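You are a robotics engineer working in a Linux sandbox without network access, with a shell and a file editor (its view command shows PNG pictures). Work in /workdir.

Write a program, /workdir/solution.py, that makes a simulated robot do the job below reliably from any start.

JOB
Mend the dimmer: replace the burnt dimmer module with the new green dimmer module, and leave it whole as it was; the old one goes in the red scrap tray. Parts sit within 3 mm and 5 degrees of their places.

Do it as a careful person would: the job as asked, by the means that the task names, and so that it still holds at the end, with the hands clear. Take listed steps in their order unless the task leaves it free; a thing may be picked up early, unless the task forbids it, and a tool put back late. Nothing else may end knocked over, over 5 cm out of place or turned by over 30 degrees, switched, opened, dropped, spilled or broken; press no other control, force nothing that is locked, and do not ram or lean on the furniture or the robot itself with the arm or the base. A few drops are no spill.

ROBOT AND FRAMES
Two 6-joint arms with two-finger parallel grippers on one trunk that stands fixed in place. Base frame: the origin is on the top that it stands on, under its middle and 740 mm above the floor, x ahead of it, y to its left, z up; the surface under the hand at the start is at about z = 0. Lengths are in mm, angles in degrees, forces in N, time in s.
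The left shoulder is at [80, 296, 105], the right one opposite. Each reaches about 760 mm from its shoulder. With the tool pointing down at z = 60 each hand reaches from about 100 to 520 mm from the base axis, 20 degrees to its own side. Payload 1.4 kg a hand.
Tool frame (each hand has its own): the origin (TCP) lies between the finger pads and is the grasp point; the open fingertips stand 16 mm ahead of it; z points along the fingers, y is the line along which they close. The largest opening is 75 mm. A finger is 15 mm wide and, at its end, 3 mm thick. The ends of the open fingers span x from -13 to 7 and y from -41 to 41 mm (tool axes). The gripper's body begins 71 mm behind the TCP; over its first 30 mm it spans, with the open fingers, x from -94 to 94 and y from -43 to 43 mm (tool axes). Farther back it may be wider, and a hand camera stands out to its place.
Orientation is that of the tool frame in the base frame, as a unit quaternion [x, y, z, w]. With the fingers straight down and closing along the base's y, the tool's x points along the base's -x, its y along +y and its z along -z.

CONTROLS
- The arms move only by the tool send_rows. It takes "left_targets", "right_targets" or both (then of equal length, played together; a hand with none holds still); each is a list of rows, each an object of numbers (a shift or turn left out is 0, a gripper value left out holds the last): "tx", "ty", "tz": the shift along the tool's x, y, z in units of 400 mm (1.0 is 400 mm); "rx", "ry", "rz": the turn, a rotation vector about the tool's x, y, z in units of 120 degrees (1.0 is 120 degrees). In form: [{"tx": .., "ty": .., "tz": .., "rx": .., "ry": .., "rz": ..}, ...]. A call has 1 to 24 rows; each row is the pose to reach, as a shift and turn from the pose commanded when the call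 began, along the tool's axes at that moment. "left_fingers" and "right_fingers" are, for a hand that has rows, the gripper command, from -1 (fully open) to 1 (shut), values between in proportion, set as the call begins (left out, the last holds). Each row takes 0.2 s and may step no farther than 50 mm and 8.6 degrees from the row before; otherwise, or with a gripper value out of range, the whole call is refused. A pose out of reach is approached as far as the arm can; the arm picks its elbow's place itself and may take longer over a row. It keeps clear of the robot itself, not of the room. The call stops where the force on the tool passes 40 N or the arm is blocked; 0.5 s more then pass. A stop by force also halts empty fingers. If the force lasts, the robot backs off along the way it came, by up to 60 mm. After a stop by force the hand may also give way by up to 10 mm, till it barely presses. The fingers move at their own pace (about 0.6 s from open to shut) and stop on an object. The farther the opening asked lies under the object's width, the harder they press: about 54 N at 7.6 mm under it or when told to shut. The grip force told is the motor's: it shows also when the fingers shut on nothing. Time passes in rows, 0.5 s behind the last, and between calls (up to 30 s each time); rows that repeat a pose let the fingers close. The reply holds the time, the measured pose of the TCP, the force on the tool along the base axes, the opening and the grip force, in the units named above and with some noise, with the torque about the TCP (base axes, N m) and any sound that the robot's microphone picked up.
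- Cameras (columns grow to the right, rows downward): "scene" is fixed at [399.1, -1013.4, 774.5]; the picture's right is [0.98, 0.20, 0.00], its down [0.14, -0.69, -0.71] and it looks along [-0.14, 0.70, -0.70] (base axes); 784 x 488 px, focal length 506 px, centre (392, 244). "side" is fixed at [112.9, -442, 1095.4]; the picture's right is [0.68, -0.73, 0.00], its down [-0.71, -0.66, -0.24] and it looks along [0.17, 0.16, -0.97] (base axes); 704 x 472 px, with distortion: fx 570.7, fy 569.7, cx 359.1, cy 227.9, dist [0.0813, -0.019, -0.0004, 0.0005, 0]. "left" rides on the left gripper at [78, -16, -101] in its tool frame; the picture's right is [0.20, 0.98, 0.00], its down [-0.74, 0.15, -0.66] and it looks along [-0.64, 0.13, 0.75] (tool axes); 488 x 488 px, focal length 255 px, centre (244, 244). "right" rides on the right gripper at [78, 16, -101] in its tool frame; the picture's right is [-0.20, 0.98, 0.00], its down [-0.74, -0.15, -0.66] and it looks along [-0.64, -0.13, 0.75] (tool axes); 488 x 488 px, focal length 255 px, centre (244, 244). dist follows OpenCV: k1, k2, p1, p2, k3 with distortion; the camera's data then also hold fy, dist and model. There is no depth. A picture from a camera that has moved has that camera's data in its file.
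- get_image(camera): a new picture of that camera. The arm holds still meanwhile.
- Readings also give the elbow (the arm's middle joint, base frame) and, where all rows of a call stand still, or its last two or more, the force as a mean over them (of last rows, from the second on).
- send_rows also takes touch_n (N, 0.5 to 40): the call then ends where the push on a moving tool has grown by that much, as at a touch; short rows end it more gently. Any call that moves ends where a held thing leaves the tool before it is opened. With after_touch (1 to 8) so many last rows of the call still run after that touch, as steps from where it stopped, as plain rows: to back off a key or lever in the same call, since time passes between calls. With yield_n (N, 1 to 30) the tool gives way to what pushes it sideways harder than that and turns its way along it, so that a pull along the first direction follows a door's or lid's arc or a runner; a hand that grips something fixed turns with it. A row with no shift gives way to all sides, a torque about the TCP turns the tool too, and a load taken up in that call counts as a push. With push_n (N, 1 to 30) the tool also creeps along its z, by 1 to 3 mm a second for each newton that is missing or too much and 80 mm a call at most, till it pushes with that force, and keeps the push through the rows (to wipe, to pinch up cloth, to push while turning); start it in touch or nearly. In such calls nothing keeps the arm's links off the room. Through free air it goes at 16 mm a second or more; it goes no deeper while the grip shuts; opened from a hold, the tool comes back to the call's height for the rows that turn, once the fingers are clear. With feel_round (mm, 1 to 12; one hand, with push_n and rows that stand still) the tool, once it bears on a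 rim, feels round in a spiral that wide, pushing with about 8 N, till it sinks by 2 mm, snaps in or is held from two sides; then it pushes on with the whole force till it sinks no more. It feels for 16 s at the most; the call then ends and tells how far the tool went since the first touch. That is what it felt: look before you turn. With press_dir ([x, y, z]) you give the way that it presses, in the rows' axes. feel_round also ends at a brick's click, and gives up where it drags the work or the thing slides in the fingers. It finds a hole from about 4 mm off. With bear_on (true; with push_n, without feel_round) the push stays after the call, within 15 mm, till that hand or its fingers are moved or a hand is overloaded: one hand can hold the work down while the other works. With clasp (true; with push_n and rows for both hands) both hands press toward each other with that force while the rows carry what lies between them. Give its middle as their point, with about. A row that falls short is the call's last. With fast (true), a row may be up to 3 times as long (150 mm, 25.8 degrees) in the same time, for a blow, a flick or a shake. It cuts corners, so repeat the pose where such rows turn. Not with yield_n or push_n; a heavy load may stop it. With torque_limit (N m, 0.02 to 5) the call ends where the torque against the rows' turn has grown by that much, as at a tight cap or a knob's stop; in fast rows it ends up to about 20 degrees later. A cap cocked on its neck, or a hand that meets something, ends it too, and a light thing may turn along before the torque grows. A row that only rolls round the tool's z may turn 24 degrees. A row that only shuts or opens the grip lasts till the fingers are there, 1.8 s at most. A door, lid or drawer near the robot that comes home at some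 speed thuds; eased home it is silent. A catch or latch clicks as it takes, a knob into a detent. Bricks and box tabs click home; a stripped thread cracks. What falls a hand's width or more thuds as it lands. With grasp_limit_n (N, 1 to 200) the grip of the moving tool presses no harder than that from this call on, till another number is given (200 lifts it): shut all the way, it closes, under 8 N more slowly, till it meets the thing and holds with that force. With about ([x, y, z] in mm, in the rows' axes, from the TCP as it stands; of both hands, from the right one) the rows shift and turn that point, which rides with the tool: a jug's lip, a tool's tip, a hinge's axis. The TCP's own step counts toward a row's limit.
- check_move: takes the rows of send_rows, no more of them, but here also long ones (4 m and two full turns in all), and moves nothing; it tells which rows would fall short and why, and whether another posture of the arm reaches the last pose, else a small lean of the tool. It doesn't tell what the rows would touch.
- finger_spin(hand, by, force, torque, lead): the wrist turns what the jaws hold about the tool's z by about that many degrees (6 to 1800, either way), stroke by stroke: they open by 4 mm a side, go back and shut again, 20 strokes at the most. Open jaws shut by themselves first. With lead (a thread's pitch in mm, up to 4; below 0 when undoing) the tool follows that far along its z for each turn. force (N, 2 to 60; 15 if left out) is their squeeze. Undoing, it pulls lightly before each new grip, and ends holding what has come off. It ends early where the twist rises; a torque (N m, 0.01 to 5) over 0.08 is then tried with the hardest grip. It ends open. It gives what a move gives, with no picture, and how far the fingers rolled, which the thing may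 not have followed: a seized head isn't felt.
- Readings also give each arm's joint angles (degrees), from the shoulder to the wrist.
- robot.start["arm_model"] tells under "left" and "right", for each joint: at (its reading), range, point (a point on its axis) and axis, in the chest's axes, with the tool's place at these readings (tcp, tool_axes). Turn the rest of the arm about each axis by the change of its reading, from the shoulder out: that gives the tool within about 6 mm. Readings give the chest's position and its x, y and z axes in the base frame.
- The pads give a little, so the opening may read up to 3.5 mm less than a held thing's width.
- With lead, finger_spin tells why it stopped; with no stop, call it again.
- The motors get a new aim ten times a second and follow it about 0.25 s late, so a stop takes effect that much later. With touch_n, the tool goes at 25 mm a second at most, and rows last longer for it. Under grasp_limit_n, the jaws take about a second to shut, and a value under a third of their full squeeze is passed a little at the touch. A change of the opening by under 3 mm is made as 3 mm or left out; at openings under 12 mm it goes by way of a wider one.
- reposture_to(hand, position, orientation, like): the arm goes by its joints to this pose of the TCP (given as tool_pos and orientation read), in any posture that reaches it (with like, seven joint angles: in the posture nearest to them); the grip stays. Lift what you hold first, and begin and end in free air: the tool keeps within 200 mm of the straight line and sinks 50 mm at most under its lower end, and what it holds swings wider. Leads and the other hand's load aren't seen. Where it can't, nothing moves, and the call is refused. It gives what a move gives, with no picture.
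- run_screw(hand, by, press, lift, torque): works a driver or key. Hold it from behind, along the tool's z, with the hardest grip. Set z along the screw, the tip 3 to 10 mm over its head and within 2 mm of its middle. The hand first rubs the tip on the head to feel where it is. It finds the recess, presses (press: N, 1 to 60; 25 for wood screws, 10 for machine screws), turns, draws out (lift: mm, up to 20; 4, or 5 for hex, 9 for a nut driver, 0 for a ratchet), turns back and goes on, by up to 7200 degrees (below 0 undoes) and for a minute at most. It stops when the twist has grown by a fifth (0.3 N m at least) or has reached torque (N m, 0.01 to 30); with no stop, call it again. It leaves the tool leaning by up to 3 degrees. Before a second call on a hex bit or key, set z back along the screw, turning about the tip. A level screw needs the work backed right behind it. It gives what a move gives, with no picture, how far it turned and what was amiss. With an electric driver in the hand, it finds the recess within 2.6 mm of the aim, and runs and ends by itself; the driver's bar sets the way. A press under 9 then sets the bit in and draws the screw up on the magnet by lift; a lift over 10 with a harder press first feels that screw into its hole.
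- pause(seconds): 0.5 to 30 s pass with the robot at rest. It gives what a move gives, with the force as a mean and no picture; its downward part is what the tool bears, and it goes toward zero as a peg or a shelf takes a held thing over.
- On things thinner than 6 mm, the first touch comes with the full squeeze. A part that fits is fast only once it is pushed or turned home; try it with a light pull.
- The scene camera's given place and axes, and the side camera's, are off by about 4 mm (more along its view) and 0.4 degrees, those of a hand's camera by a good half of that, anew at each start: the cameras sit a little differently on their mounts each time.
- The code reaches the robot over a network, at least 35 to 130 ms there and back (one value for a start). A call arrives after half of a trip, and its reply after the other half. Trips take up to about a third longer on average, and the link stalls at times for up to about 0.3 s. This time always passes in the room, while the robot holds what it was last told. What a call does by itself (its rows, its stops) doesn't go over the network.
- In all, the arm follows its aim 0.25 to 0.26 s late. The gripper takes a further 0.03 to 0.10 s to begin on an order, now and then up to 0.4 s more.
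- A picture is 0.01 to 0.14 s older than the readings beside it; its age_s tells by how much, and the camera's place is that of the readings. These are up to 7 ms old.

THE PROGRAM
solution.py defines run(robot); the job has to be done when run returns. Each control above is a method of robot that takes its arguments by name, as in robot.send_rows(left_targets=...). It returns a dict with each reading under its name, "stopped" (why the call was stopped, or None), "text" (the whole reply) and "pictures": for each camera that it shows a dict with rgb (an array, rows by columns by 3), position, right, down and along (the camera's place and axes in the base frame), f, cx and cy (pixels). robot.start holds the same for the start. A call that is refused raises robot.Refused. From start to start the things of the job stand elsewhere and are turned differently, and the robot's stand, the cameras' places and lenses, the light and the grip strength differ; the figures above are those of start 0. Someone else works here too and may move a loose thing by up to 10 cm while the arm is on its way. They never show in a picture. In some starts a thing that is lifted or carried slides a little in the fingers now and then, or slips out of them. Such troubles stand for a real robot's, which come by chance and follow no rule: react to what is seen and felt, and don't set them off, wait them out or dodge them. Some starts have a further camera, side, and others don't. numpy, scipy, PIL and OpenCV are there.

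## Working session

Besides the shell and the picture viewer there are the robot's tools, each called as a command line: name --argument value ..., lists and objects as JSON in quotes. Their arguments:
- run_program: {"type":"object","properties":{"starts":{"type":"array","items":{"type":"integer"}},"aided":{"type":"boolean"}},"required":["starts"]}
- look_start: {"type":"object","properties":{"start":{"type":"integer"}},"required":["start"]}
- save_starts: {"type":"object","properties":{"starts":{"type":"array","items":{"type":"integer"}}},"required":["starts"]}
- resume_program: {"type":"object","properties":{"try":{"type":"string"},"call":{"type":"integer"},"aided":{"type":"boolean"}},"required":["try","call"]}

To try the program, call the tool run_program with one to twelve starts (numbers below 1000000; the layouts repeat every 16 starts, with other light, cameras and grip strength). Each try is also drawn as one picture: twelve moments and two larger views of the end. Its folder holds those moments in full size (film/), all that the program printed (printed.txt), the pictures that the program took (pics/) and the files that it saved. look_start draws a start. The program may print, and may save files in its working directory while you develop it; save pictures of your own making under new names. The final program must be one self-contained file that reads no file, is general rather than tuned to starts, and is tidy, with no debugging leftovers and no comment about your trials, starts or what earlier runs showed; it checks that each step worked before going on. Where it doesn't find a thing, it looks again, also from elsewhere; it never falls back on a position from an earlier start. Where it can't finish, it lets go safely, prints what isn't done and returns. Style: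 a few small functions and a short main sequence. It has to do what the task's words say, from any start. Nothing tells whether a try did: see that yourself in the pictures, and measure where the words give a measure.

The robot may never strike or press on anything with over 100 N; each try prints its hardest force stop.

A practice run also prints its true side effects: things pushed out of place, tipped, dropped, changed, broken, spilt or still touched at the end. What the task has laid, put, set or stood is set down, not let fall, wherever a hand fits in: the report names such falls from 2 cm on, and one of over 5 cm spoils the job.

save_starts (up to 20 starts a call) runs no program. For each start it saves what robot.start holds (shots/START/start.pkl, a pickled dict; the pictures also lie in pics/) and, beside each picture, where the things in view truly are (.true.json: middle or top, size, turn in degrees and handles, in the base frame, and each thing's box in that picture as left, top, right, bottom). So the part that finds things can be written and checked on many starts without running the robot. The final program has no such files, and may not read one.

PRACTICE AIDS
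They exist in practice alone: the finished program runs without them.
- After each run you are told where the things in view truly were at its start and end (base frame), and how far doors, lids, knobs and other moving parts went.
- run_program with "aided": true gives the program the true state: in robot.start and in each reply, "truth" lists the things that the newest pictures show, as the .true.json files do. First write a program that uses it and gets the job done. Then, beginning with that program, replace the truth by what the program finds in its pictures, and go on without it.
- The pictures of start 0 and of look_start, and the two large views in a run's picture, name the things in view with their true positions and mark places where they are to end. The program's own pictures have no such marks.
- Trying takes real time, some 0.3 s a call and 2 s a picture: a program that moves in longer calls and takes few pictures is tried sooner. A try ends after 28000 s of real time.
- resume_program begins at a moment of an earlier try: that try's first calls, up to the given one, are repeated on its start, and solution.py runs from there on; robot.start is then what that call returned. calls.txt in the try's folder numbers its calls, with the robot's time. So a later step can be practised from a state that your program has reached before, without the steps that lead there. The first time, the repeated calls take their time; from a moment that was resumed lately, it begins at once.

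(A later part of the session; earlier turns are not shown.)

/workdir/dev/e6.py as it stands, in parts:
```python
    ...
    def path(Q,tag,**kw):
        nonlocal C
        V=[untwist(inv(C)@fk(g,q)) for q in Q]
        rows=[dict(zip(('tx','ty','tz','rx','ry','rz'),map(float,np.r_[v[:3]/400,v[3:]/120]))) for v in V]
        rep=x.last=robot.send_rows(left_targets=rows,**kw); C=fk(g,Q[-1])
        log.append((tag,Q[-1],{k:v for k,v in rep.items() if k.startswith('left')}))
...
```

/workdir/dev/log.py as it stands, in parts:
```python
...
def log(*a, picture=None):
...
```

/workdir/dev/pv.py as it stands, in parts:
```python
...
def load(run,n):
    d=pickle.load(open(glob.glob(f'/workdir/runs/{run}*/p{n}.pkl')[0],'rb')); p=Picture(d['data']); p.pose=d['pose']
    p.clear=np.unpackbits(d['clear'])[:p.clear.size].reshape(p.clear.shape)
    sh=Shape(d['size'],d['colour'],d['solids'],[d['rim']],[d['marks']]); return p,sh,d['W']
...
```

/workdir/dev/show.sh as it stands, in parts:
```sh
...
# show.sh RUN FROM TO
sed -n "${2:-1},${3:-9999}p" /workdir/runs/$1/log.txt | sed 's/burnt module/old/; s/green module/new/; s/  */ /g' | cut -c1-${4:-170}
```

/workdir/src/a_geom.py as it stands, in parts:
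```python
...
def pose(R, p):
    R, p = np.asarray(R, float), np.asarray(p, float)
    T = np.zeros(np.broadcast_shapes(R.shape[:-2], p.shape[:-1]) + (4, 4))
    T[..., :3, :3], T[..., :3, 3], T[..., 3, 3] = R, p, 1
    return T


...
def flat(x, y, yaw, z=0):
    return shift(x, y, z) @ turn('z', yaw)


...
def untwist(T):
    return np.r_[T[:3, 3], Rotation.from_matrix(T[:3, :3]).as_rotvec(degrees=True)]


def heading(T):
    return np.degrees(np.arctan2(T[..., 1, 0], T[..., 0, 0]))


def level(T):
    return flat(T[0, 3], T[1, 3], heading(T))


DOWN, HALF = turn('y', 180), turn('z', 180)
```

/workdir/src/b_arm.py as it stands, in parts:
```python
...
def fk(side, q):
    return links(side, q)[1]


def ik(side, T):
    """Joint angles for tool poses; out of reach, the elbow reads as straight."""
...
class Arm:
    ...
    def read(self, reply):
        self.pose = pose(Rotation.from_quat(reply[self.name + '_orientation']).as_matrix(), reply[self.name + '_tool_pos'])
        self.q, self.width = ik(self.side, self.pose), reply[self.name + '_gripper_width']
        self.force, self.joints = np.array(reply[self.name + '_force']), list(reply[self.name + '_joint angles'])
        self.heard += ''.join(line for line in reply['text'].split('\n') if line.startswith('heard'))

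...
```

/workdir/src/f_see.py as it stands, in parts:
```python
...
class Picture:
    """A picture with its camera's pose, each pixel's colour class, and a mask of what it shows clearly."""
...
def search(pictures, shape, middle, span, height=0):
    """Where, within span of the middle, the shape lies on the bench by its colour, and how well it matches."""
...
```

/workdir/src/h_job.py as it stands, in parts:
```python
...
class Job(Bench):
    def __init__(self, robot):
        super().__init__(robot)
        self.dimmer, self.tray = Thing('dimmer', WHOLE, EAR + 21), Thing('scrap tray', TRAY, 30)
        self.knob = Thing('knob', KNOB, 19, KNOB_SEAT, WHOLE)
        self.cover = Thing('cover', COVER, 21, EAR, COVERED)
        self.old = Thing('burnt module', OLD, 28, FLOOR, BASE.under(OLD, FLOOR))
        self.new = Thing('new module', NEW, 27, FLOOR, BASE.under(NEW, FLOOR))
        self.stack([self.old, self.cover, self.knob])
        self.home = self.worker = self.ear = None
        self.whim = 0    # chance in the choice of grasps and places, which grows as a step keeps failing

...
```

```bash
cd /workdir; grep -v "^      true\|^    miss\|  press\|  pull" runs/052_start320/log.txt | sed 's/burnt module/old/; s/green module/new/; s/  */ /g' | cut -c1-170 | head -130; cat dev/st.py dev/map.py dev/pv.py
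```

```text
STEP find the things call 2 t 1.6
 travel left spread 20 least 21.82 ends 21.82 high 0.0 
 travel right spread 20 least 29.63 ends 29.63 high 0.0 
survey leaflet 0.58 [532.7 -8.52 0. 0. 0. -59.57] 
survey scrap tray 0.76 [173.54 3.64 0. 0. 0. 165.61] 
survey dimmer 0.38 [ 227.58 -501.88 0. 0. 0. 133.36] 
survey new module 0.13 [ 4.98 -449.75 0. 0. 0. -39.38] 
explore left [-60 -10 118 70 0 0] 0.65 
 travel left spread 20 least 21.68 ends 21.68 high 0.0 
 travel left spread 20 least 21.82 ends 21.82 high 0.0 
 travel right spread 20 least 27.76 ends 27.76 high 0.0 
 spot new module 0 [ -34.6 -464.2 0. 0. 0. -39.38] [p0]
 travel right spread 20 least 26.67 ends 27.76 high 0.0 
 spot new module 0.02 [ 54.46 -487.38 0.33 0.07 0.17 -39.43] [p1]
 travel right spread 20 least 33.09 ends 33.09 high 0.0 
 spot new module 0.65 [ 302.46 -356.8 -12.8 -2.55 0.25 -45.97] [p2]
 travel right spread 20 least 32.88 ends 32.88 high 0.0 
 spot new module 0.01 [-117.3 -595.55 -1.55 -0.14 -0.13 -39.35] [p3]
 travel right spread 20 least 37.83 ends 37.83 high 0.0 
 spot new module 0 [ 60.8 -649.6 0. 0. 0. -39.38] [p4]
 travel right spread 20 least 27.76 ends 27.76 high 0.0 
 spot new module 0.77 [ 280.64 -347.71 3.68 0.87 0.54 -45.74] [p5]
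STEP take the knob off call 24 t 59.5
choose dimmer [(60, 'right'), (53, 'right'), (48, 'right'), (21, 'right')] 
 travel right spread 20 least 20.0 ends 20.0 high 0.0 
 spot dimmer 0.35 [ 91.11 -573. -14.01 0.05 -0.07 131.31] [p6]
 travel right spread 20 least 11.9 ends 12.0 high 0.0 
 spot dimmer 0.25 [ 116.49 -605.25 -28.17 -0.04 0.09 131.41] [p7]
 travel right spread 20 least 11.53 ends 11.53 high 0.0 
 spot dimmer 0.01 [ 227.53 -501.83 0.14 -0.05 0.03 133.38] [p8]
 travel right spread 20 least 18.73 ends 18.73 high 0.0 
 spot dimmer 0.58 [ 177.17 -636.37 16.42 2.7 -0.24 129.97] [p9]
 travel right spread 20 least 20.74 ends 20.74 high 0.0 
 spot dimmer 0 [ 227.58 -501.88 0. 0. 0. 133.36] [p10]
 travel right spread 20 least 39.3 ends 39.3 high 0.0 
 spot dimmer 0.0 [ 224.43 -510.2 2.68 -0.24 0.22 133.48] [p11]
 travel right spread 20 least 39.25 ends 39.25 high 0.0 
 spot dimmer 0.24 [ 158.86 -625.57 4.76 0.25 -0.02 131.31] [p12]
 travel right spread 20 least 20.0 ends 20.0 high 0.0 
 spot dimmer 0.37 [ 75.87 -538. 10.04 0.2 -0.36 131.14] [p13]
trouble: the dimmer is not where it was expected
 at call 40
 travel right spread 20 least 20.25 ends 20.25 high 0.0 
 spot dimmer 0.3 [ 70.37 -567.84 -29.51 0.16 -0.28 131.19] [p14]
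 travel right spread 20 least 32.86 ends 32.86 high 0.0 
 spot dimmer 0.42 [ 183.68 -658.8 1.09 1.54 -1.53 130.74] [p15]
 travel right spread 20 least 33.09 ends 33.09 high 0.0 
 spot dimmer 0.56 [ 475.2 -541.72 3.42 -0.77 -1.91 150.68] [p16]
 travel right spread 20 least 33.03 ends 33.03 high 0.0 
 spot dimmer 0.92 [ 450.87 -552.67 1.85 0.87 -1.66 105.21] [p17]
choose dimmer [(53, 'right'), (48, 'right'), (35, 'right')] 
 travel right spread 20 least 13.69 ends 13.69 high 0.0 
 spot dimmer 0.99 [ 458.15 -554.34 1.66 -1.21 -2.13 105.32] [p18]
station right 3000 14.61 7.24 [240. 150. 120.] False [ 0.6 -0.22 -0.77] 
station left 1849 17.06 12.96 [ 390. -150. 150.] False [-0.6 -0.22 -0.77] 
choose dimmer [(53, 'right'), (48, 'right'), (35, 'right')] 
 travel right spread 20 least 18.6 ends 18.6 high 0.0 
 spot dimmer 0.99 [ 459.74 -551.52 1.48 -1.19 -2.35 105.63] [p19]
 offset 0.96 [ 2.21 -0.69 51.65 -177.21 0.19 31.04] [0.9 0.3 0.7] [p20]
take dimmer right 58.1 [ 2.03 0.22 1.57 -0.22 0.19 -0.07] 
 held dimmer 0.91 [ 6.97 0. 25.69] [-0.78 -0. 0.3 -0.47 -0.12 0.2 ] 
 travel right spread 0 least 19.85 ends 28.41 high 37.83 
 lower [-0.06 -1.72 5.07] [ 0.3 -0.3 -0.7] 
 lower [ 0.24 -1.22 3.57] [0.8 1.1 4.4] 
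 travel right spread 20 least 18.42 ends 18.42 high 0.0 
 travel left spread 20 least -2.38 ends -2.38 high 0.0 
 travel left spread 20 least 9.76 ends 9.76 high 0.0 
 spot dimmer 0.33 [ 535.68 -190.71 17.52 0.08 0.35 124.83] [p21]
 travel left spread 20 least 7.74 ends 7.74 high 0.0 
 spot dimmer 0.95 [ 371.42 -193.89 38.3 -6.88 7.89 151.74] [p22]
trouble: the dimmer has moved
 at call 75
station right 3000 14.84 15.36 [270. 90. 120.] False [ 0.6 -0.22 -0.77] 
station left 3000 12.93 20.88 [ 371.42 -193.89 152.28] True [-0.5 -0.18 -0.85] 
 travel left spread 20 least -6.58 ends -6.58 high 0.0 
 travel left spread 20 least -18.58 ends -18.58 high 0.0 
 spot dimmer 0.9 [ 373.03 -189.9 30.01 -7.09 8.75 151.65] [p23]
 offset 0.96 [ 67.22 5.7 39.77 90.21 -117.99 -13.27] [-0.6 -0.6 1. ] [p24]
 offset 0.96 [ 68.99 2.09 43.8 90.64 -118.44 -12.55] [0.5 0.4 1. ] [p25]
 spot dimmer 0.94 [ 357.74 -189.09 13.2 -3.84 9.11 150.65] [p26]
hold [-0.45 1.63 -0.53 -0.51 0.93 -0.5 ] [ 1.9 -2.7 27.6] 
choose knob [(77, 'right'), (26, 'right'), (-6, 'right'), (-108, 'right')] 
 travel right spread 20 least 28.17 ends 28.17 high 0.0 
 spot dimmer 0.85 [ 386.87 -153.01 0.68 3.08 -1.7 150.09] [p27]
trouble: the dimmer has moved
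 at call 95
station right 3000 10.58 18.1 [300. 0. 90.] False [ 0.6 0.22 -0.77] 
station left 3000 17.46 17.2 [ 386.87 -153.01 150.14] True [-0.6 -0.22 -0.77] 
choose dimmer [(64, 'left'), (58, 'left'), (40, 'right'), (29, 'right'), (29, 'right'), (13, 'right')] 
 travel right spread 20 least 24.68 ends 24.68 high 0.0 
 travel left spread 20 least -0.01 ends -0.01 high 0.0 
 spot dimmer 0.91 [ 387.39 -185.02 29.86 -9.82 6.37 152.13] [p28]
 travel left spread 20 least -5.18 ends -5.18 high 0.0 
 offset 0.91 [ -2.8 -1.16 51.37 171.36 -0.45 -53.91] [ 0.3 -0.5 0.8] [p29]
take dimmer left 58.3 [ 1.39 2.43 2.72 -0.18 -0.14 -0.36] 
 held dimmer 0.71 [17.86 0.46 19.13] [ 3.16 -0.43 0.06 0.08 0.13 0.44] 
 travel left spread 20 least 18.4 ends 18.4 high 0.0 
 lower [-1.83 2.15 20.29] [-1.4 3.8 11.1] 
 travel left spread 20 least 17.81 ends 17.81 high 0.0 
 travel right spread 20 least 9.97 ends 9.97 high 0.0 
 travel right spread 20 least -13.98 ends -13.98 high 0.0 
 spot dimmer 0.97 [300.42 27.51 10.36 3.88 0.81 88.39] [p30]
 travel right spread 20 least 4.06 ends 4.06 high 0.0 
 offset 0.99 [-69.89 -1.43 42.01 126.27 96.68 55.11] [-0.4 0.3 1.1] [p31]
 spot dimmer 1.0 [302.1 20.85 0.01 2.75 1.75 88.24] [p32]
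hold [ 2.56 1.15 -0.93 -0.44 -0.12 -0.42] [-0.2 0.7 28.8] 
choose knob [(73, 'left'), (46, 'left'), (34, 'left'), (-27, 'left')] 
 travel left spread 20 least 21.61 ends 21.61 high 0.0 
 spot dimmer 0.67 [312.51 0.93 -11.2 -3.81 0.39 89.26] [p33]
 travel left spread 20 least 15.5 ends 15.5 high 0.0 
 spot dimmer 0.96 [305.54 2.04 9.72 -8.07 -1.78 89.19] [p34]
 travel left spread 20 least 15.62 ends 15.62 high 0.0 
 offset 0.85 [ 5.18 -2.88 76.61 127.54 126.65 -0.11] [-0.9 -0.1 1.2] [p35]
 offset 0.84 [ 0.82 -0.7 77.31 -127.46 -127.04 -0.22] [ 0.3 -0.9 0.9] [p36]
take knob left 31.0 [-0.43 1.56 1.48 -0.36 -0.03 0.28] 
 !! 156 send_rows ['heard: pop'] None
 held knob 1.0 [ 2.45 0.12 18.95] [ 0.14 2.02 -1.44 -0.32 -0.23 0. ] 
park knob 44.58 9.43 [210. 180. 0. 0. 0. 90.] 
 travel left spread 20 least 25.76 ends 34.33 high 0.88 
 lower [0.65 2.17 2.66] [-0.5 0.8 1.2] 
 lower [0.85 1.77 1.46] [ 0.3 -0.5 7.4] 
STEP take the cover off call 165 t 340.4
choose cover [(-39, 'left'), (12, 'left'), (-39, 'left')] 
 travel left spread 0 least 22.42 ends 27.26 high 0.0 
 spot dimmer 1.0 [303.87 -5.14 16.98 -9.42 -0.32 88.5 ] [p37]
 offset 0.92 [ -10.21 -2.33 46.25 -171.8 0.6 53.69] [0.1 0.1 1.2] [p38]
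 offset 0.94 [ -7.57 1.5 51.95 171.52 -0.21 -53.95] [-0.6 0.2 1.4] [p39]
take cover left 58.3 [ 1.24 -1.78 0.75 0.27 0.16 -0.44] 
 !! 177 send_rows ['heard: pop'] None
 held cover 0.92 [19.64 0.78 11.64] [ 2.07 -0.76 -1.12 -0.65 0.05 0.09] 
exec(open('/workdir/dev/lib.py').read())
exec(open("/workdir/dev/log.py").read().split("_init, _attempt, main")[0])
def state(run,call):
    s=_pk.loads(_zl.decompress(_b64.b64decode(open(glob.glob(f'/workdir/runs/{run}*/state{call}.txt')[0]).read())))
    class R:
        class Refused(Exception): pass
        start=pickle.load(open('/workdir/shots/0/start.pkl','rb'))
        def reposture_to(s,**k): return s.start
    j=Job(R()); restore(j,s); return j
exec(open('/workdir/dev/st.py').read())
def drawmap(j):
    im=np.dstack([j.bare*120+ (j.heights>0)*0+40]*3).astype('u1'); im[j.heights>0,2]+=60
    im=cv2.resize(im,None,fx=4,fy=4,interpolation=cv2.INTER_NEAREST)
    px=lambda p: tuple(np.int32(((p[:2]-CORNER)/CELL+.5)*4)[::-1].tolist())
    for t in j.things:
        c=apply(level(t.pose),t.shape.corners[[0,2,6,4]]); cv2.polylines(im,[np.array([px(p) for p in c])],True,(0,255,255),1)
    for a in j.arms: cv2.circle(im,px(np.array([60,300.*a.side])),12,(255,0,0),2)
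    return np.ascontiguousarray(im[::-1,::-1])
if __name__=='__main__':
    ims=[drawmap(state(sys.argv[1],c)) for c in sys.argv[2:]]
    cv2.imwrite('/workdir/v/map.png',np.hstack(ims))
"""pv.py run n n ... : draws saved fits"""
exec(open('/workdir/dev/lib.py').read())
def load(run,n):
    d=pickle.load(open(glob.glob(f'/workdir/runs/{run}*/p{n}.pkl')[0],'rb')); p=Picture(d['data']); p.pose=d['pose']
    p.clear=np.unpackbits(d['clear'])[:p.clear.size].reshape(p.clear.shape)
    sh=Shape(d['size'],d['colour'],d['solids'],[d['rim']],[d['marks']]); return p,sh,d['W']
if __name__=='__main__':
    ims=[]
    for n in sys.argv[2:]:
        p,sh,W=load(sys.argv[1],n)
        full=np.ascontiguousarray((p.data['rgb']*(.6+.4*p.clear[...,None])).astype('u1')[...,::-1]); cv2.putText(full,n,(5,25),0,.8,(255,255,255),2)
        try: z=draw(p,sh,W,488)
        except Exception: z=0*full
        ims+=[full,z]
    sheet(ims,4)
```

```bash
cd /workdir; cat dev/lib.py | head -40; grep -m3 -A1 "spot dimmer" runs/050_start200/log.txt; ls runs/050_start200 | head -30 | tr '\n' ' '; python -c "
import pickle;d=pickle.load(open('/workdir/runs/050_start200/p0.pkl','rb'));print(d.keys(),[k for k in d['data']]); print({k:v for k,v in d['data'].items() if k!='rgb'})"
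```

```text
import pickle,sys,json,glob,time
for f in ('a_geom','c_edges','e_parts','f_see','b_arm','g_bench','h_job'): exec(open(f'/workdir/src/{f}.py').read())
np.set_printoptions(precision=2, suppress=True, linewidth=170)
S=sorted(int(p.split('/')[-1]) for p in glob.glob('/workdir/shots/*'))
def truth(s):
    out={}
    for f in glob.glob(f'/workdir/shots/{s}/pics/*.true.json'):
        for t in json.load(open(f))['things']:
            if 'centre' in t: out[t['name']]=flat(*t['centre'][:2],t['yaw'])
    return out
def sheet(ims,cols,out='/workdir/v/m.png',sc=1):
    ims=list(ims)
    while len(ims)%cols: ims.append(np.zeros_like(ims[0]))
    im=np.vstack([np.hstack(ims[i:i+cols]) for i in range(0,len(ims),cols)])
    cv2.imwrite(out,cv2.resize(im,None,fx=sc,fy=sc,interpolation=cv2.INTER_AREA))
def draw(p,shape,W,size=600):
    V=edges_in_view(p,shape,W); uv=p.project(W,V[:,:3]); f,n,w=find_edges(p,V,W,2); e=((f-uv)*n).sum(1)
    lo=np.maximum(uv.min(0)-20,0).astype(int); hi=(uv.max(0)+20).astype(int)
    im=np.ascontiguousarray((p.data['rgb']*(.6+.4*p.clear[...,None])).astype('u1')[lo[1]:hi[1],lo[0]:hi[0],::-1]); sc=size/max(im.shape[:2])
    im=cv2.resize(im,None,fx=sc,fy=sc,interpolation=cv2.INTER_CUBIC)
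    for q,a,b in zip(uv,e,w): cv2.circle(im,tuple(np.int32((q-lo+.5)*sc)),2,(0,255,0) if b>0 and abs(a)<.4 else (0,255,255) if b>0 and abs(a)<1 else (0,0,255),-1)
    return cv2.copyMakeBorder(im,0,max(0,size-im.shape[0]),0,max(0,size-im.shape[1]),0)[:size,:size]
  spot dimmer 0.99 [ 333.14 -221.83   -0.91    1.41    2.34   67.66] [p0]
      true: base [ 337 -217    6] y-112 t0 | green module [ 398 -437   20] y120 t0 | cover [ 337 -217   21] y-112 t0 | knob [ 337 -217   43] y-112 t0
--
  spot dimmer 0.99 [ 332.89 -222.46   -0.55    1.48    2.37   67.7 ] [p1]
      true: base [ 337 -217    6] y-112 t0 | green module [ 398 -437   20] y120 t0 | cover [ 337 -217   21] y-112 t0 | knob [ 337 -217   43] y-112 t0
--
  spot dimmer 0.95 [ 244.72 -199.13    1.81    0.86    0.29   60.19] [p3]
      true: base [ 242 -206    6] y-119 t0 | green module [ 398 -437   20] y120 t0 | cover [ 242 -206   21] y-119 t0 | knob [ 242 -206   43] y-119 t0
calls.txt film film.png log.txt p0.pkl p1.pkl p10.pkl p11.pkl p12.pkl p13.pkl p14.pkl p15.pkl p16.pkl p17.pkl p18.pkl p19.pkl p2.pkl p20.pkl p21.pkl p22.pkl p23.pkl p24.pkl p25.pkl p26.pkl p27.pkl p28.pkl p29.pkl p3.pkl p30.pkl p31.pkl dict_keys(['data', 'pose', 'clear', 'W', 'rim', 'marks', 'solids', 'size', 'colour']) ['position', 'right', 'down', 'along', 'f', 'cx', 'cy', 'age_s', 'rgb']
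{'position': array([ 287. , -287.2,  187.2]), 'right': array([-0.8215,  0.5701,  0.0116]), 'down': array([0.435 , 0.6134, 0.6591]), 'along': array([ 0.3687,  0.5465, -0.752 ]), 'f': 254.8, 'cx': 244.0, 'cy': 244.0, 'age_s': 0.099}
```

```bash
cd /workdir; cat > dev/frames.py <<'E'
exec(open('/workdir/dev/st.py').read())
import os
def sightings(run):
    d=glob.glob(f'/workdir/runs/{run}*')[0]; L=open(d+'/log.txt').read().split('\n')
    calls=sorted(int(os.path.basename(f)[5:-4]) for f in glob.glob(d+'/state*.txt'))
    s=_pk.loads(_zl.decompress(_b64.b64decode(open(f'{d}/state{calls[-1]}.txt').read())))
    out=[]
    for i,l in enumerate(L):
        m=re.match(r'\s+spot dimmer ([\d.]+) .*\[p(\d+)\]',l)
        if not m or float(m[1])<.88: continue
        t=re.search(r'base \[\s*(-?\d+)\s+(-?\d+)\s+(-?\d+)\] y(-?\d+) t([\d.]+)',L[i+1])
        if not t or float(t[5])>1: continue
        p=pickle.load(open(f'{d}/p{m[2]}.pkl','rb')); raw=Picture.__new__(Picture); D=p['data']
        raw=pose(Rotation.from_matrix(np.c_[D['right'],D['down'],D['along']]).as_matrix(),D['position'])
        a=min(s['arms'],key=lambda a:norm(inv(raw)@p['pose']-inv(a['told'])@a['mount']))
        tool=raw@inv(a['told']); T=flat(int(t[1]),int(t[2]),int(t[4]))
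        if abs(heading(inv(T)@p['W']))>90: T=T@HALF
        true=T@inv(p['W'])@tool
        out.append(dict(side=a['side'],q=ik(a['side'],tool),qt=ik(a['side'],true),W=p['W'],T=T,tool=tool,true=true,n=int(m[2])))
    return out
if __name__=='__main__':
    runs=[os.path.basename(r) for r in sorted(glob.glob('/workdir/runs/04[89]_*')+glob.glob('/workdir/runs/05[012]_*'))]
    A={r:sightings(r) for r in runs}; pickle.dump(A,open('/workdir/v/sight.pkl','wb'))
    for r in sys.argv[1:]:
        for x in sorted(A[r],key=lambda x:x['side']): print(r,x['side'],x['q'].round(0),(x['qt']-x['q']).round(1),(x['W']-x['T'])[:3,3].round(0))
E
python dev/frames.py 052_start304 052_start320 050_start200 050_start207
```

```text
052_start304 -1 [-30.  24.  77.  77.   0.   0.] [ 0.4 -0.5  1.2 -1.1 -1.1 -2.3] [-2. -0.  1.]
052_start304 -1 [-31.  38.  61.  66. -14.  42.] [ 1.   0.6 -0.6  0.9 -1.3 -1.9] [ 4. -3.  2.]
052_start304 -1 [-31.  40.  57.  67. -13.  41.] [ 1.   0.8 -1.   1.1 -1.5 -1.8] [ 4. -2.  1.]
052_start304 -1 [ -23.   35.   67.   78.   -0. -113.] [ 0.7 -0.3  0.6 -0.2 -1.5 -2.3] [-0.  1. -0.]
052_start304 -1 [ 31.  -1. 109.  73.   1.  60.] [ 1.2  0.5 -0.4 -0.2 -2.6 -1.3] [-4.  5.  2.]
052_start304 -1 [ 41.  -4. 117.  48.   7. -19.] [ 1.3  0.4 -0.1 -0.  -2.9 -2.2] [-7.  6.  1.]
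052_start304 -1 [ 38.   5. 108.  68.   1. -23.] [ 1.1  0.2 -0.2 -0.  -2.5 -1.4] [-4.  4.  1.]
052_start304 1 [-52.  20.  91.  33. -18. -42.] [ 3.5  4.7 -4.1  8.3 -2.5  2.2] [ -1. -32.  24.]
052_start304 1 [-62.  41.  56.  72. -16.  55.] [ 3.5  4.5 -4.5  9.  -0.7  2.3] [ -7. -40.  19.]
052_start304 1 [-62.  41.  55.  72. -17.  56.] [ 3.3  4.1 -3.9  8.6 -0.5  2.2] [ -7. -41.  19.]
052_start304 1 [-60.  42.  58.  61. -29.  53.] [ 3.1  5.6 -6.8 11.5 -1.1  2.8] [ -4. -39.  18.]
052_start320 -1 [-30.  25.  76.  77.   0.   0.] [ 0.8 -0.6  1.7 -1.7 -1.4 -2. ] [-3. -1.  2.]
052_start320 -1 [-31.  38.  61.  65. -14.  41.] [ 0.9  0.2 -0.   0.4 -1.2 -2.2] [ 4. -2.  2.]
052_start320 -1 [-31.  40.  58.  67. -13.  42.] [ 0.6  0.3 -0.1  0.5 -1.4 -2.2] [6. 0. 1.]
052_start320 -1 [ 21.  19. 106.  54.  40.  37.] [ 1.2  0.  -0.1 -0.8 -2.9 -1.9] [ 0.  3. 10.]
052_start320 -1 [ 24.  26. 111.  40.  42.  42.] [ 1.4 -0.3 -1.1  0.3 -1.7 -1.9] [ 2. -4.  0.]
052_start320 -1 [ 54.  32.  78.  69.  -0. -34.] [ 0.6  0.9 -1.   0.4 -2.  -3. ] [-4.  0.  1.]
052_start320 -1 [ 57.  39.  59.  80.   2. -31.] [ 1.   0.4 -0.1 -0.2 -2.2 -3. ] [-6.  1.  2.]
052_start320 1 [-78.  34.  72.  58.  37.  33.] [ 4.4  1.4  1.7  2.2 -2.5  3.6] [-20. -40.  38.]
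052_start320 1 [-75.  55.  45.  67.  29.  62.] [ 3.5  3.2 -1.6  5.4 -1.6  2.6] [-18. -36.  30.]
052_start320 1 [-76.  45.  74.  40.  29.  61.] [ 4.5  2.1 -2.6  6.2  0.1  2.9] [-33. -35.  13.]
052_start320 1 [-57.  47.  50.  50.  15. -23.] [ 2.8  6.9 -9.1 10.3 -2.3  1.4] [ -4. -31.  30.]
052_start320 1 [-37.  19.  85.  76.   0. -35.] [ 2.8  5.6 -5.2  7.  -0.4  1.1] [  6. -23.  10.]
052_start320 1 [-46.  11. 104.  38. -24.  39.] [ 3.2  5.1 -4.1  8.3 -0.9  1.8] [  3. -30.  17.]
052_start320 1 [-55.  34.  68.  78.   0.  36.] [ 3.8  5.3 -5.5  8.2 -0.9  1.8] [ -2. -34.   7.]
050_start200 -1 [ 22.   9. 103.  68.   1. -45.] [ 1.3 -1.9  1.9 -2.4 -0.9  1. ] [-4. -5. -1.]
050_start200 -1 [ 22.  10. 102.  68.  -0. -46.] [ 1.4 -1.8  1.9 -2.5 -1.   1.1] [-4. -5. -1.]
050_start200 -1 [  41.  -18.  123.   76.   -0. -110.] [ 3.1 -1.6  0.7 -1.6 -0.8  3.1] [ -2. -10.  -2.]
050_start200 -1 [ 24. -23. 131.  56.  12. -36.] [ 2.5 -2.8  1.2 -1.6 -2.1  1.8] [-4. -3. -3.]
050_start200 -1 [ 33.  -7. 119.  68.   0. -28.] [ 2.7 -2.4  1.8 -2.5 -1.8  2.9] [-4. -7. -0.]
050_start200 -1 [ 32.  -7. 126.  60.  -0. -28.] [ 2.1 -1.4  0.9 -1.5 -1.3  2.4] [-2. -6. -1.]
050_start200 -1 [ 32.  -6. 118.  70.   1. -29.] [ 1.9 -1.6  1.  -1.7 -0.9  1.4] [-4. -7. -1.]
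050_start200 -1 [ 20.   0. 115.  66.   0. -40.] [ 1.3 -1.6  1.1 -1.6 -0.8  0.7] [-4. -4.  1.]
050_start200 -1 [ 31.  -7. 119.  69.   2. -29.] [ 2.3 -1.8  1.3 -1.9 -0.9  1.2] [-3. -7. -0.]
050_start200 -1 [ 32.  -8. 124.  63.   0. -28.] [ 1.8 -1.5  1.  -1.5 -0.7  1. ] [-2. -6. -1.]
050_start200 -1 [ 32.  -7. 113.  75.   1. -31.] [ 2.  -2.   1.4 -2.  -0.7  1.7] [-4. -8.  0.]
050_start200 -1 [ 33.  -9. 121.  68.  -0. -28.] [ 2.1 -1.7  1.2 -1.7 -0.9  1.9] [-2. -7. -0.]
050_start200 1 [-50.  46.  62.  56. -37. -41.] [-0.9 -1.2  2.6 -3.5  0.6 -1.9] [3. 7. 2.]
050_start200 1 [-49.  49.  72.  46. -38. -38.] [-0.3 -1.6  1.9 -3.7 -0.9 -2.3] [ -1.  10. -11.]
050_start207 -1 [20. 29. 76. 75.  0.  6.] [-0.1  1.5 -2.   1.8 -0.7 -1.3] [0. 5. 1.]
050_start207 -1 [20. 30. 74. 75. -0.  8.] [-0.1  1.5 -2.   1.8 -0.6 -1.3] [0. 5. 0.]
050_start207 -1 [29. 29. 88. 48. 37. 20.] [-0.2  1.8 -1.9  1.9 -1.2 -1.6] [-3.  6.  9.]
050_start207 -1 [ 47.  35.  74.  71.   1. 106.] [-0.7  1.8 -1.9  1.8 -0.9 -2.1] [-4.  8.  5.]
050_start207 -1 [ 47.  37.  63.  80.   1. 105.] [-0.2  2.  -2.5  2.3 -1.3 -1.1] [-2.  8.  5.]
050_start207 -1 [ 46.  35.  67.  78.   1. 105.] [-0.3  1.3 -1.2  1.1 -1.4 -1.5] [-4.  8.  5.]
050_start207 1 [-50.  19.  86.  76.  -1. 100.] [ 0.2  0.   0.5  0.5  1.5 -1.8] [ -2. -12.   1.]
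050_start207 1 [-43.  16.  94.  50.  -5.  16.] [-0.1  0.2  0.2  0.8  1.7 -2.1] [ 2. -8.  3.]
050_start207 1 [-45.  33.  70.  77.   0.  14.] [-0.1 -0.2  0.7 -0.   1.7 -1.5] [-1. -7.  1.]
050_start207 1 [-52.  29.  67.  84.  -1.   6.] [ 1.8 -1.  -0.7  1.8 -1.6  0.8] [ 1. -7. -8.]
050_start207 1 [-44.  34.  69.  78.  -1.  15.] [-0.5  0.4 -0.   0.4  1.9 -2.2] [-0. -5.  2.]
050_start207 1 [-45.  32.  75.  73.   0.  14.] [-0.2  0.5 -0.2  0.8  2.2 -2.1] [-2. -7.  1.]
050_start207 1 [-44.  31.  67.  79.  -2.  14.] [-0.3  0.1  0.3  0.6  1.9 -2. ] [ 0. -8.  1.]
```

```bash
cd /workdir; cat > /tmp/a.py <<'E'
exec(open('/workdir/dev/lib.py').read())
A=pickle.load(open('/workdir/v/sight.pkl','rb'))
for r in sorted(A,key=lambda r:int(r.split('start')[1])%16):
    o=f"{int(r.split('start')[1])%16:2d} {r:13s}"
    for s in (1,-1):
        X=[x for x in A[r] if x['side']==s]
        if not X: o+=' '*60; continue
        d=np.array([x['qt']-x['q'] for x in X]); e=np.array([(x['W']-x['T'])[:3,3] for x in X])
        o+=f" |{len(X):3d} "+' '.join(f'{v:5.1f}' for v in np.median(d,0))+f"  xy {np.median(norm(e[:,:2],axis=1)):3.0f}/{norm(e[:,:2],axis=1).max():3.0f} z{np.median(e[:,2]):4.0f}"
    print(o)
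E
python /tmp/a.py
```

```text
 0 049_start16                                                               | 14   1.3   0.4  -0.2  -0.1  -2.6  -2.1  xy   7/ 10 z   1
 0 050_start208  |  2   3.1   5.1  -7.6  11.0  -0.7   2.2  xy  27/ 28 z  10 | 14   1.6   0.1   0.1  -0.5  -2.6  -1.2  xy   7/  9 z   0
 0 051_start304  |  2   5.6   4.7  -1.6   3.8  -2.2   3.4  xy  28/ 31 z  13 | 11   0.8   0.7  -0.4   0.2  -1.8  -2.3  xy   5/301 z   5
 0 052_start304  |  4   3.4   4.6  -4.3   8.8  -0.9   2.3  xy  40/ 42 z  19 |  7   1.0   0.4  -0.2  -0.0  -1.5  -1.9  xy   5/  9 z   1
 0 052_start320  |  7   3.5   5.1  -4.1   7.0  -0.9   1.8  xy  34/ 48 z  17 |  7   0.9   0.2  -0.1   0.3  -1.7  -2.2  xy   5/  6 z   2
 1 049_start17   | 13   0.3  -0.4   0.6  -0.4  -1.0   1.0  xy   2/  5 z   1 |  2  -0.5  -0.2   0.1  -0.0   0.4   0.8  xy   5/  7 z  -3
 1 050_start209  | 12  -0.0  -0.2   0.4  -0.4  -0.8   0.7  xy   3/  6 z   1 |  2  -0.2   0.0   1.2  -0.6  -0.5   1.8  xy   4/  6 z   6
 1 051_start305  | 12  -0.4  -0.6   0.8  -0.4  -0.6   0.8  xy   3/  5 z   2 |  4  -0.4  -0.3  -0.0   0.3  -0.0   1.3  xy   6/  8 z  -2
 2 050_start210  |  7  -1.2   1.0  -0.7   0.5   2.9   0.8  xy   8/ 13 z   5 |  9   1.3  -0.4   0.6  -1.4  -2.3   1.8  xy   5/  7 z   1
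 2 051_start306  | 11  -1.6   0.7  -0.2   0.1   3.1   0.0  xy   7/ 10 z   0 |  2   1.1  -1.1   1.4  -2.6  -1.9   2.5  xy   8/ 11 z   0
 3 048_start19   |  3   1.2   1.3  -2.0   3.3  -0.6   1.6  xy   8/ 17 z   1 | 11   0.3   1.5  -1.0   0.9  -2.3  -4.6  xy  12/ 15 z   1
 3 050_start211  |  2   1.8   1.4  -2.3   3.4  -1.5   2.7  xy  13/ 13 z   1 | 11   1.0   1.2  -0.6   0.7  -2.4  -3.9  xy  10/ 13 z   1
 3 051_start307  |  1   1.3   1.5  -1.0   2.7  -0.9   2.1  xy  11/ 11 z   8 | 14   0.7   1.5  -1.0   0.6  -2.4  -3.9  xy  11/ 14 z   1
 4 048_start100  | 12  -1.2  -0.3   0.4  -0.9   1.8  -0.1  xy   4/  6 z   1 |  2   0.5   0.8  -1.9   1.4  -1.6  -2.0  xy   5/  6 z   4
 4 048_start20   |  5  -1.3  -0.8   0.9  -1.2   1.6  -0.0  xy   5/  6 z   0 |  2   0.6   0.1  -0.7   0.3  -2.1  -1.2  xy   4/  4 z   4
 4 049_start20   | 12  -1.5  -0.5   0.6  -1.2   1.8  -0.1  xy   5/  7 z   1 |  2   0.6   1.0  -1.9   1.2  -1.7  -2.0  xy   6/  6 z   5
 4 049_start36   | 12  -1.5  -1.1   1.0  -1.2   2.1  -1.0  xy   4/  4 z   0 |  2   0.5   1.3  -2.6   2.3  -2.0  -2.3  xy   4/  6 z   7
 4 051_start308  | 11  -1.1  -0.9   0.9  -1.4   1.9  -0.1  xy   4/  5 z   0 |  2   0.8   0.6  -1.6   1.3  -2.3  -1.1  xy   4/  5 z   5
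 5 048_start101  |  2  -0.5  -0.8   0.3  -1.0   1.4  -0.4  xy   5/  8 z  -2 | 14  -0.1  -0.8   1.3  -1.1   1.5  -1.6  xy   5/  8 z   2
 5 050_start213  |  2  -0.5  -0.7   0.3  -1.0   1.3  -0.8  xy   5/  9 z  -2 | 14  -0.2  -0.6   1.1  -0.8   1.5  -1.9  xy   4/  6 z   2
 5 051_start309  |  7  -0.5   0.1   0.4  -0.4   1.4  -0.1  xy   3/  4 z   2 |  7  -0.4  -0.6   1.6  -1.3   1.5  -2.1  xy   4/  6 z   1
 6 051_start310  |  3  -1.0   1.9  -3.2   2.5   4.1   3.2  xy   7/ 13 z   7 | 10   0.2  -0.3   0.6  -0.4  -1.1   3.7  xy   2/  5 z   2
 7 051_start311  |  3  -2.0   0.1  -0.7  -0.3   5.1   2.0  xy   9/ 10 z   4 |  9   0.0  -0.9   1.3  -1.1   0.5   1.1  xy   3/  5 z   2
 8 050_start200  |  2  -0.6  -1.4   2.3  -3.6  -0.1  -2.1  xy   9/ 10 z  -5 | 12   2.0  -1.8   1.2  -1.7  -0.9   1.6  xy   7/ 11 z  -1
 9 050_start201  |  6   1.2   1.1   0.1   1.6  -0.0   0.9  xy  14/ 16 z   7 |  6   0.8  -1.2   1.5  -1.6   0.1   3.9  xy   4/  8 z  -0
10 050_start202  |  7  -0.5  -0.2   0.6  -0.8   0.8  -2.4  xy   2/  3 z   2 | 10   1.7  -2.8   3.3  -4.8  -1.7   3.7  xy  11/ 16 z  -2
10 051_start314  | 11  -0.4  -0.2   0.7  -0.7   0.8  -1.8  xy   2/  8 z   2 |  4   2.0  -2.8   3.9  -5.0  -1.7   3.6  xy  12/ 14 z  -2
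10 052_start314  | 17  -0.4  -0.3   0.7  -0.8   0.5  -2.2  xy   1/  8 z   1 |  3   1.6  -3.4   5.1  -6.0  -1.6   3.3  xy   9/ 12 z  -3
11 048_start107  |  5  -0.6   0.4   0.2  -0.5   0.7   1.4  xy   3/  4 z   3 |  5  -2.0   3.8  -4.4   5.6   0.2  -4.2  xy  19/ 21 z   2
11 048_start27   |  3  -0.4   0.5  -0.8  -0.1   0.9   1.7  xy   3/  4 z   4 |  9  -2.5   2.5  -0.9   3.8  -0.1  -4.0  xy  28/ 33 z   6
11 049_start107  |  2  -0.6  -0.6   0.6  -1.2   0.6   0.8  xy   2/  3 z   1 | 12  -3.1   2.5  -1.0   4.1  -0.4  -4.6  xy  31/ 33 z   3
11 049_start27   |  2  -0.7  -0.2   0.0  -0.8   0.7   1.3  xy   2/  3 z   2 | 11  -2.8   2.2  -0.9   4.0  -0.9  -4.6  xy  31/ 35 z   4
11 049_start43   |  2  -0.4  -0.1   0.2  -1.0   0.5   1.5  xy   2/  3 z   2 | 12  -2.9   1.9  -0.6   3.7  -0.8  -4.5  xy  30/ 33 z   4
11 049_start59   |  6  -0.9   0.2   0.5  -0.4   1.2   1.1  xy   3/  5 z   3 |  7  -2.4   3.1  -2.4   5.5  -0.1  -4.2  xy  30/ 34 z  13
11 051_start315  |  2  -0.2   0.5  -1.1   0.4   1.0   1.5  xy   3/  4 z   2 | 13  -0.0   4.0  -2.3   2.7   0.1  -1.3  xy   9/ 12 z   4
11 052_start315  |  6  -0.8   0.3   0.0  -0.2   1.0   1.4  xy   3/  4 z   3 |  8  -2.1   2.7  -2.3   5.1  -0.3  -3.7  xy  26/ 31 z   6
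11 052_start331  |  7  -0.8   0.3   0.2  -0.5   1.1   1.6  xy   4/  6 z   3 |  8  -2.0   3.3  -3.9   5.1   0.0  -3.8  xy  20/ 33 z   7
12 050_start204  |  7   1.2   1.8  -1.6   2.8   0.3  -0.3  xy  14/ 16 z   3 |  6   0.4   0.4   0.2  -0.3  -2.0  -1.1  xy   6/  7 z   6
13 050_start205  | 14  -1.4  -1.9   2.3  -2.4   2.1  -4.9  xy   5/  6 z   0 |  2   1.5  -1.4   1.4  -2.7  -2.3  -0.4  xy   5/  8 z  -0
13 051_start317  | 14  -1.4  -1.5   1.7  -1.8   1.9  -5.1  xy   3/  6 z   1 |  1   1.6   0.0   0.4  -1.7  -3.0  -1.5  xy   4/  4 z   9
13 052_start333  | 12  -1.4  -1.3   1.8  -1.9   2.1  -5.4  xy   2/  4 z   1 |  4   1.2  -0.7   0.8  -1.8  -1.9  -1.2  xy   4/  7 z   6
14 050_start206  | 12   0.0   0.6  -0.1   0.4   1.5  -0.8  xy   8/  9 z   2 |  2   1.4  -0.6   0.3  -1.5  -2.0  -0.3  xy   3/  5 z   5
15 050_start207  |  7  -0.1   0.1   0.2   0.6   1.7  -2.0  xy   8/ 12 z   1 |  6  -0.2   1.7  -2.0   1.8  -1.1  -1.4  xy   7/  9 z   5
15 051_start319  |  4   0.1   0.4  -1.4   1.6   1.0  -1.1  xy   8/ 11 z   0 | 12  -0.1   1.4  -1.2   1.4  -1.3  -1.2  xy   7/  9 z   2
```

```bash
cd /workdir; cat > /tmp/a.py <<'E'
exec(open('/workdir/dev/lib.py').read())
A=pickle.load(open('/workdir/v/sight.pkl','rb')); rng=np.random.default_rng(0)
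def sim(prior,usexy,tilt=1.,zz=4,walk=.0):
    out=[]
    for r in A:
        for s in (1,-1):
            X=[x for x in A[r] if x['side']==s and norm((x['W']-x['T'])[:2,3])<80]
            b=np.zeros(6); P=np.diag(np.square(prior)); first=True
            for x in X:
                local=inv(x['tool'])@x['W']; seen=fk(s,x['q']+b)@local
                e=untwist(inv(x['T'])@seen); e0=untwist(inv(x['T'])@x['W'])
                if not first: out.append((norm(e0[:2]),norm(e[:2]),abs(e0[2]),abs(e[2]),norm(e0[3:5]),norm(e[3:5]),int(r.split('start')[1])%16,s))
                ref=x['T']@flat(*rng.normal(size=3)*(6,6,2)) if first and usexy else level(seen)
                d=(9,9,zz,tilt,tilt,4) if first and usexy else (300,300,zz,tilt,tilt,100)
                m=np.array([untwist(inv(ref)@fk(s,x['q']+b+dd)@local) for dd in np.r_[np.zeros((1,6)),np.eye(6)*.01]])
                J=(m[1:]-m[0]).T/.01; K=P@J.T@inv(J@P@J.T+np.diag(np.square(d))); b=b-K@m[0]; P=P-K@J@P+walk**2*np.eye(6); first=False
    o=np.array(out); print(prior,usexy,tilt,zz,walk,'\n  rms',np.sqrt((o[:,:6]**2).mean(0)),' 97%',np.percentile(o[:,:6],97,axis=0),'max',o[:,:6].max(0))
    return o
for prior in ((1.5,2,2.5,3,1.8,2.5),(1.5,1,1,2,2,2.5),(1.5,1.5,1.5,1.5,1.5,1.5)):
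  for usexy in (0,1):
    o=sim(prior,usexy)
E
python /tmp/a.py
```

```text
(1.5, 2, 2.5, 3, 1.8, 2.5) 0 1.0 4 0.0 
  rms [12.45 11.14  5.04  3.58  3.07  1.  ]  97% [32.92 23.24 13.84 11.99  6.21  2.1 ] max [48.35 46.21 30.01 19.06  8.97  3.09]
(1.5, 2, 2.5, 3, 1.8, 2.5) 1 1.0 4 0.0 
  rms [12.45  8.64  5.04  3.64  3.07  1.  ]  97% [32.92 19.21 13.84 12.21  6.21  2.15] max [48.35 26.99 30.01 19.3   8.97  3.15]
(1.5, 1, 1, 2, 2, 2.5) 0 1.0 4 0.0 
  rms [12.45 10.66  5.04  3.51  3.07  1.01]  97% [32.92 22.73 13.84 12.06  6.21  2.16] max [48.35 47.82 30.01 18.02  8.97  3.11]
(1.5, 1, 1, 2, 2, 2.5) 1 1.0 4 0.0 
  rms [12.45  8.82  5.04  3.52  3.07  1.03]  97% [32.92 19.18 13.84 11.91  6.21  2.08] max [48.35 30.33 30.01 18.33  8.97  3.09]
(1.5, 1.5, 1.5, 1.5, 1.5, 1.5) 0 1.0 4 0.0 
  rms [12.45 10.64  5.04  3.52  3.07  1.05]  97% [32.92 22.97 13.84 12.2   6.21  2.28] max [48.35 46.39 30.01 19.56  8.97  2.99]
(1.5, 1.5, 1.5, 1.5, 1.5, 1.5) 1 1.0 4 0.0 
  rms [12.45  9.04  5.04  3.56  3.07  1.08]  97% [32.92 20.86 13.84 12.15  6.21  2.26] max [48.35 29.67 30.01 19.66  8.97  3.12]
```

```bash
cd /workdir; python dev/pv.py 052_start304 36 37 39 40
```

```text
(no output)
```

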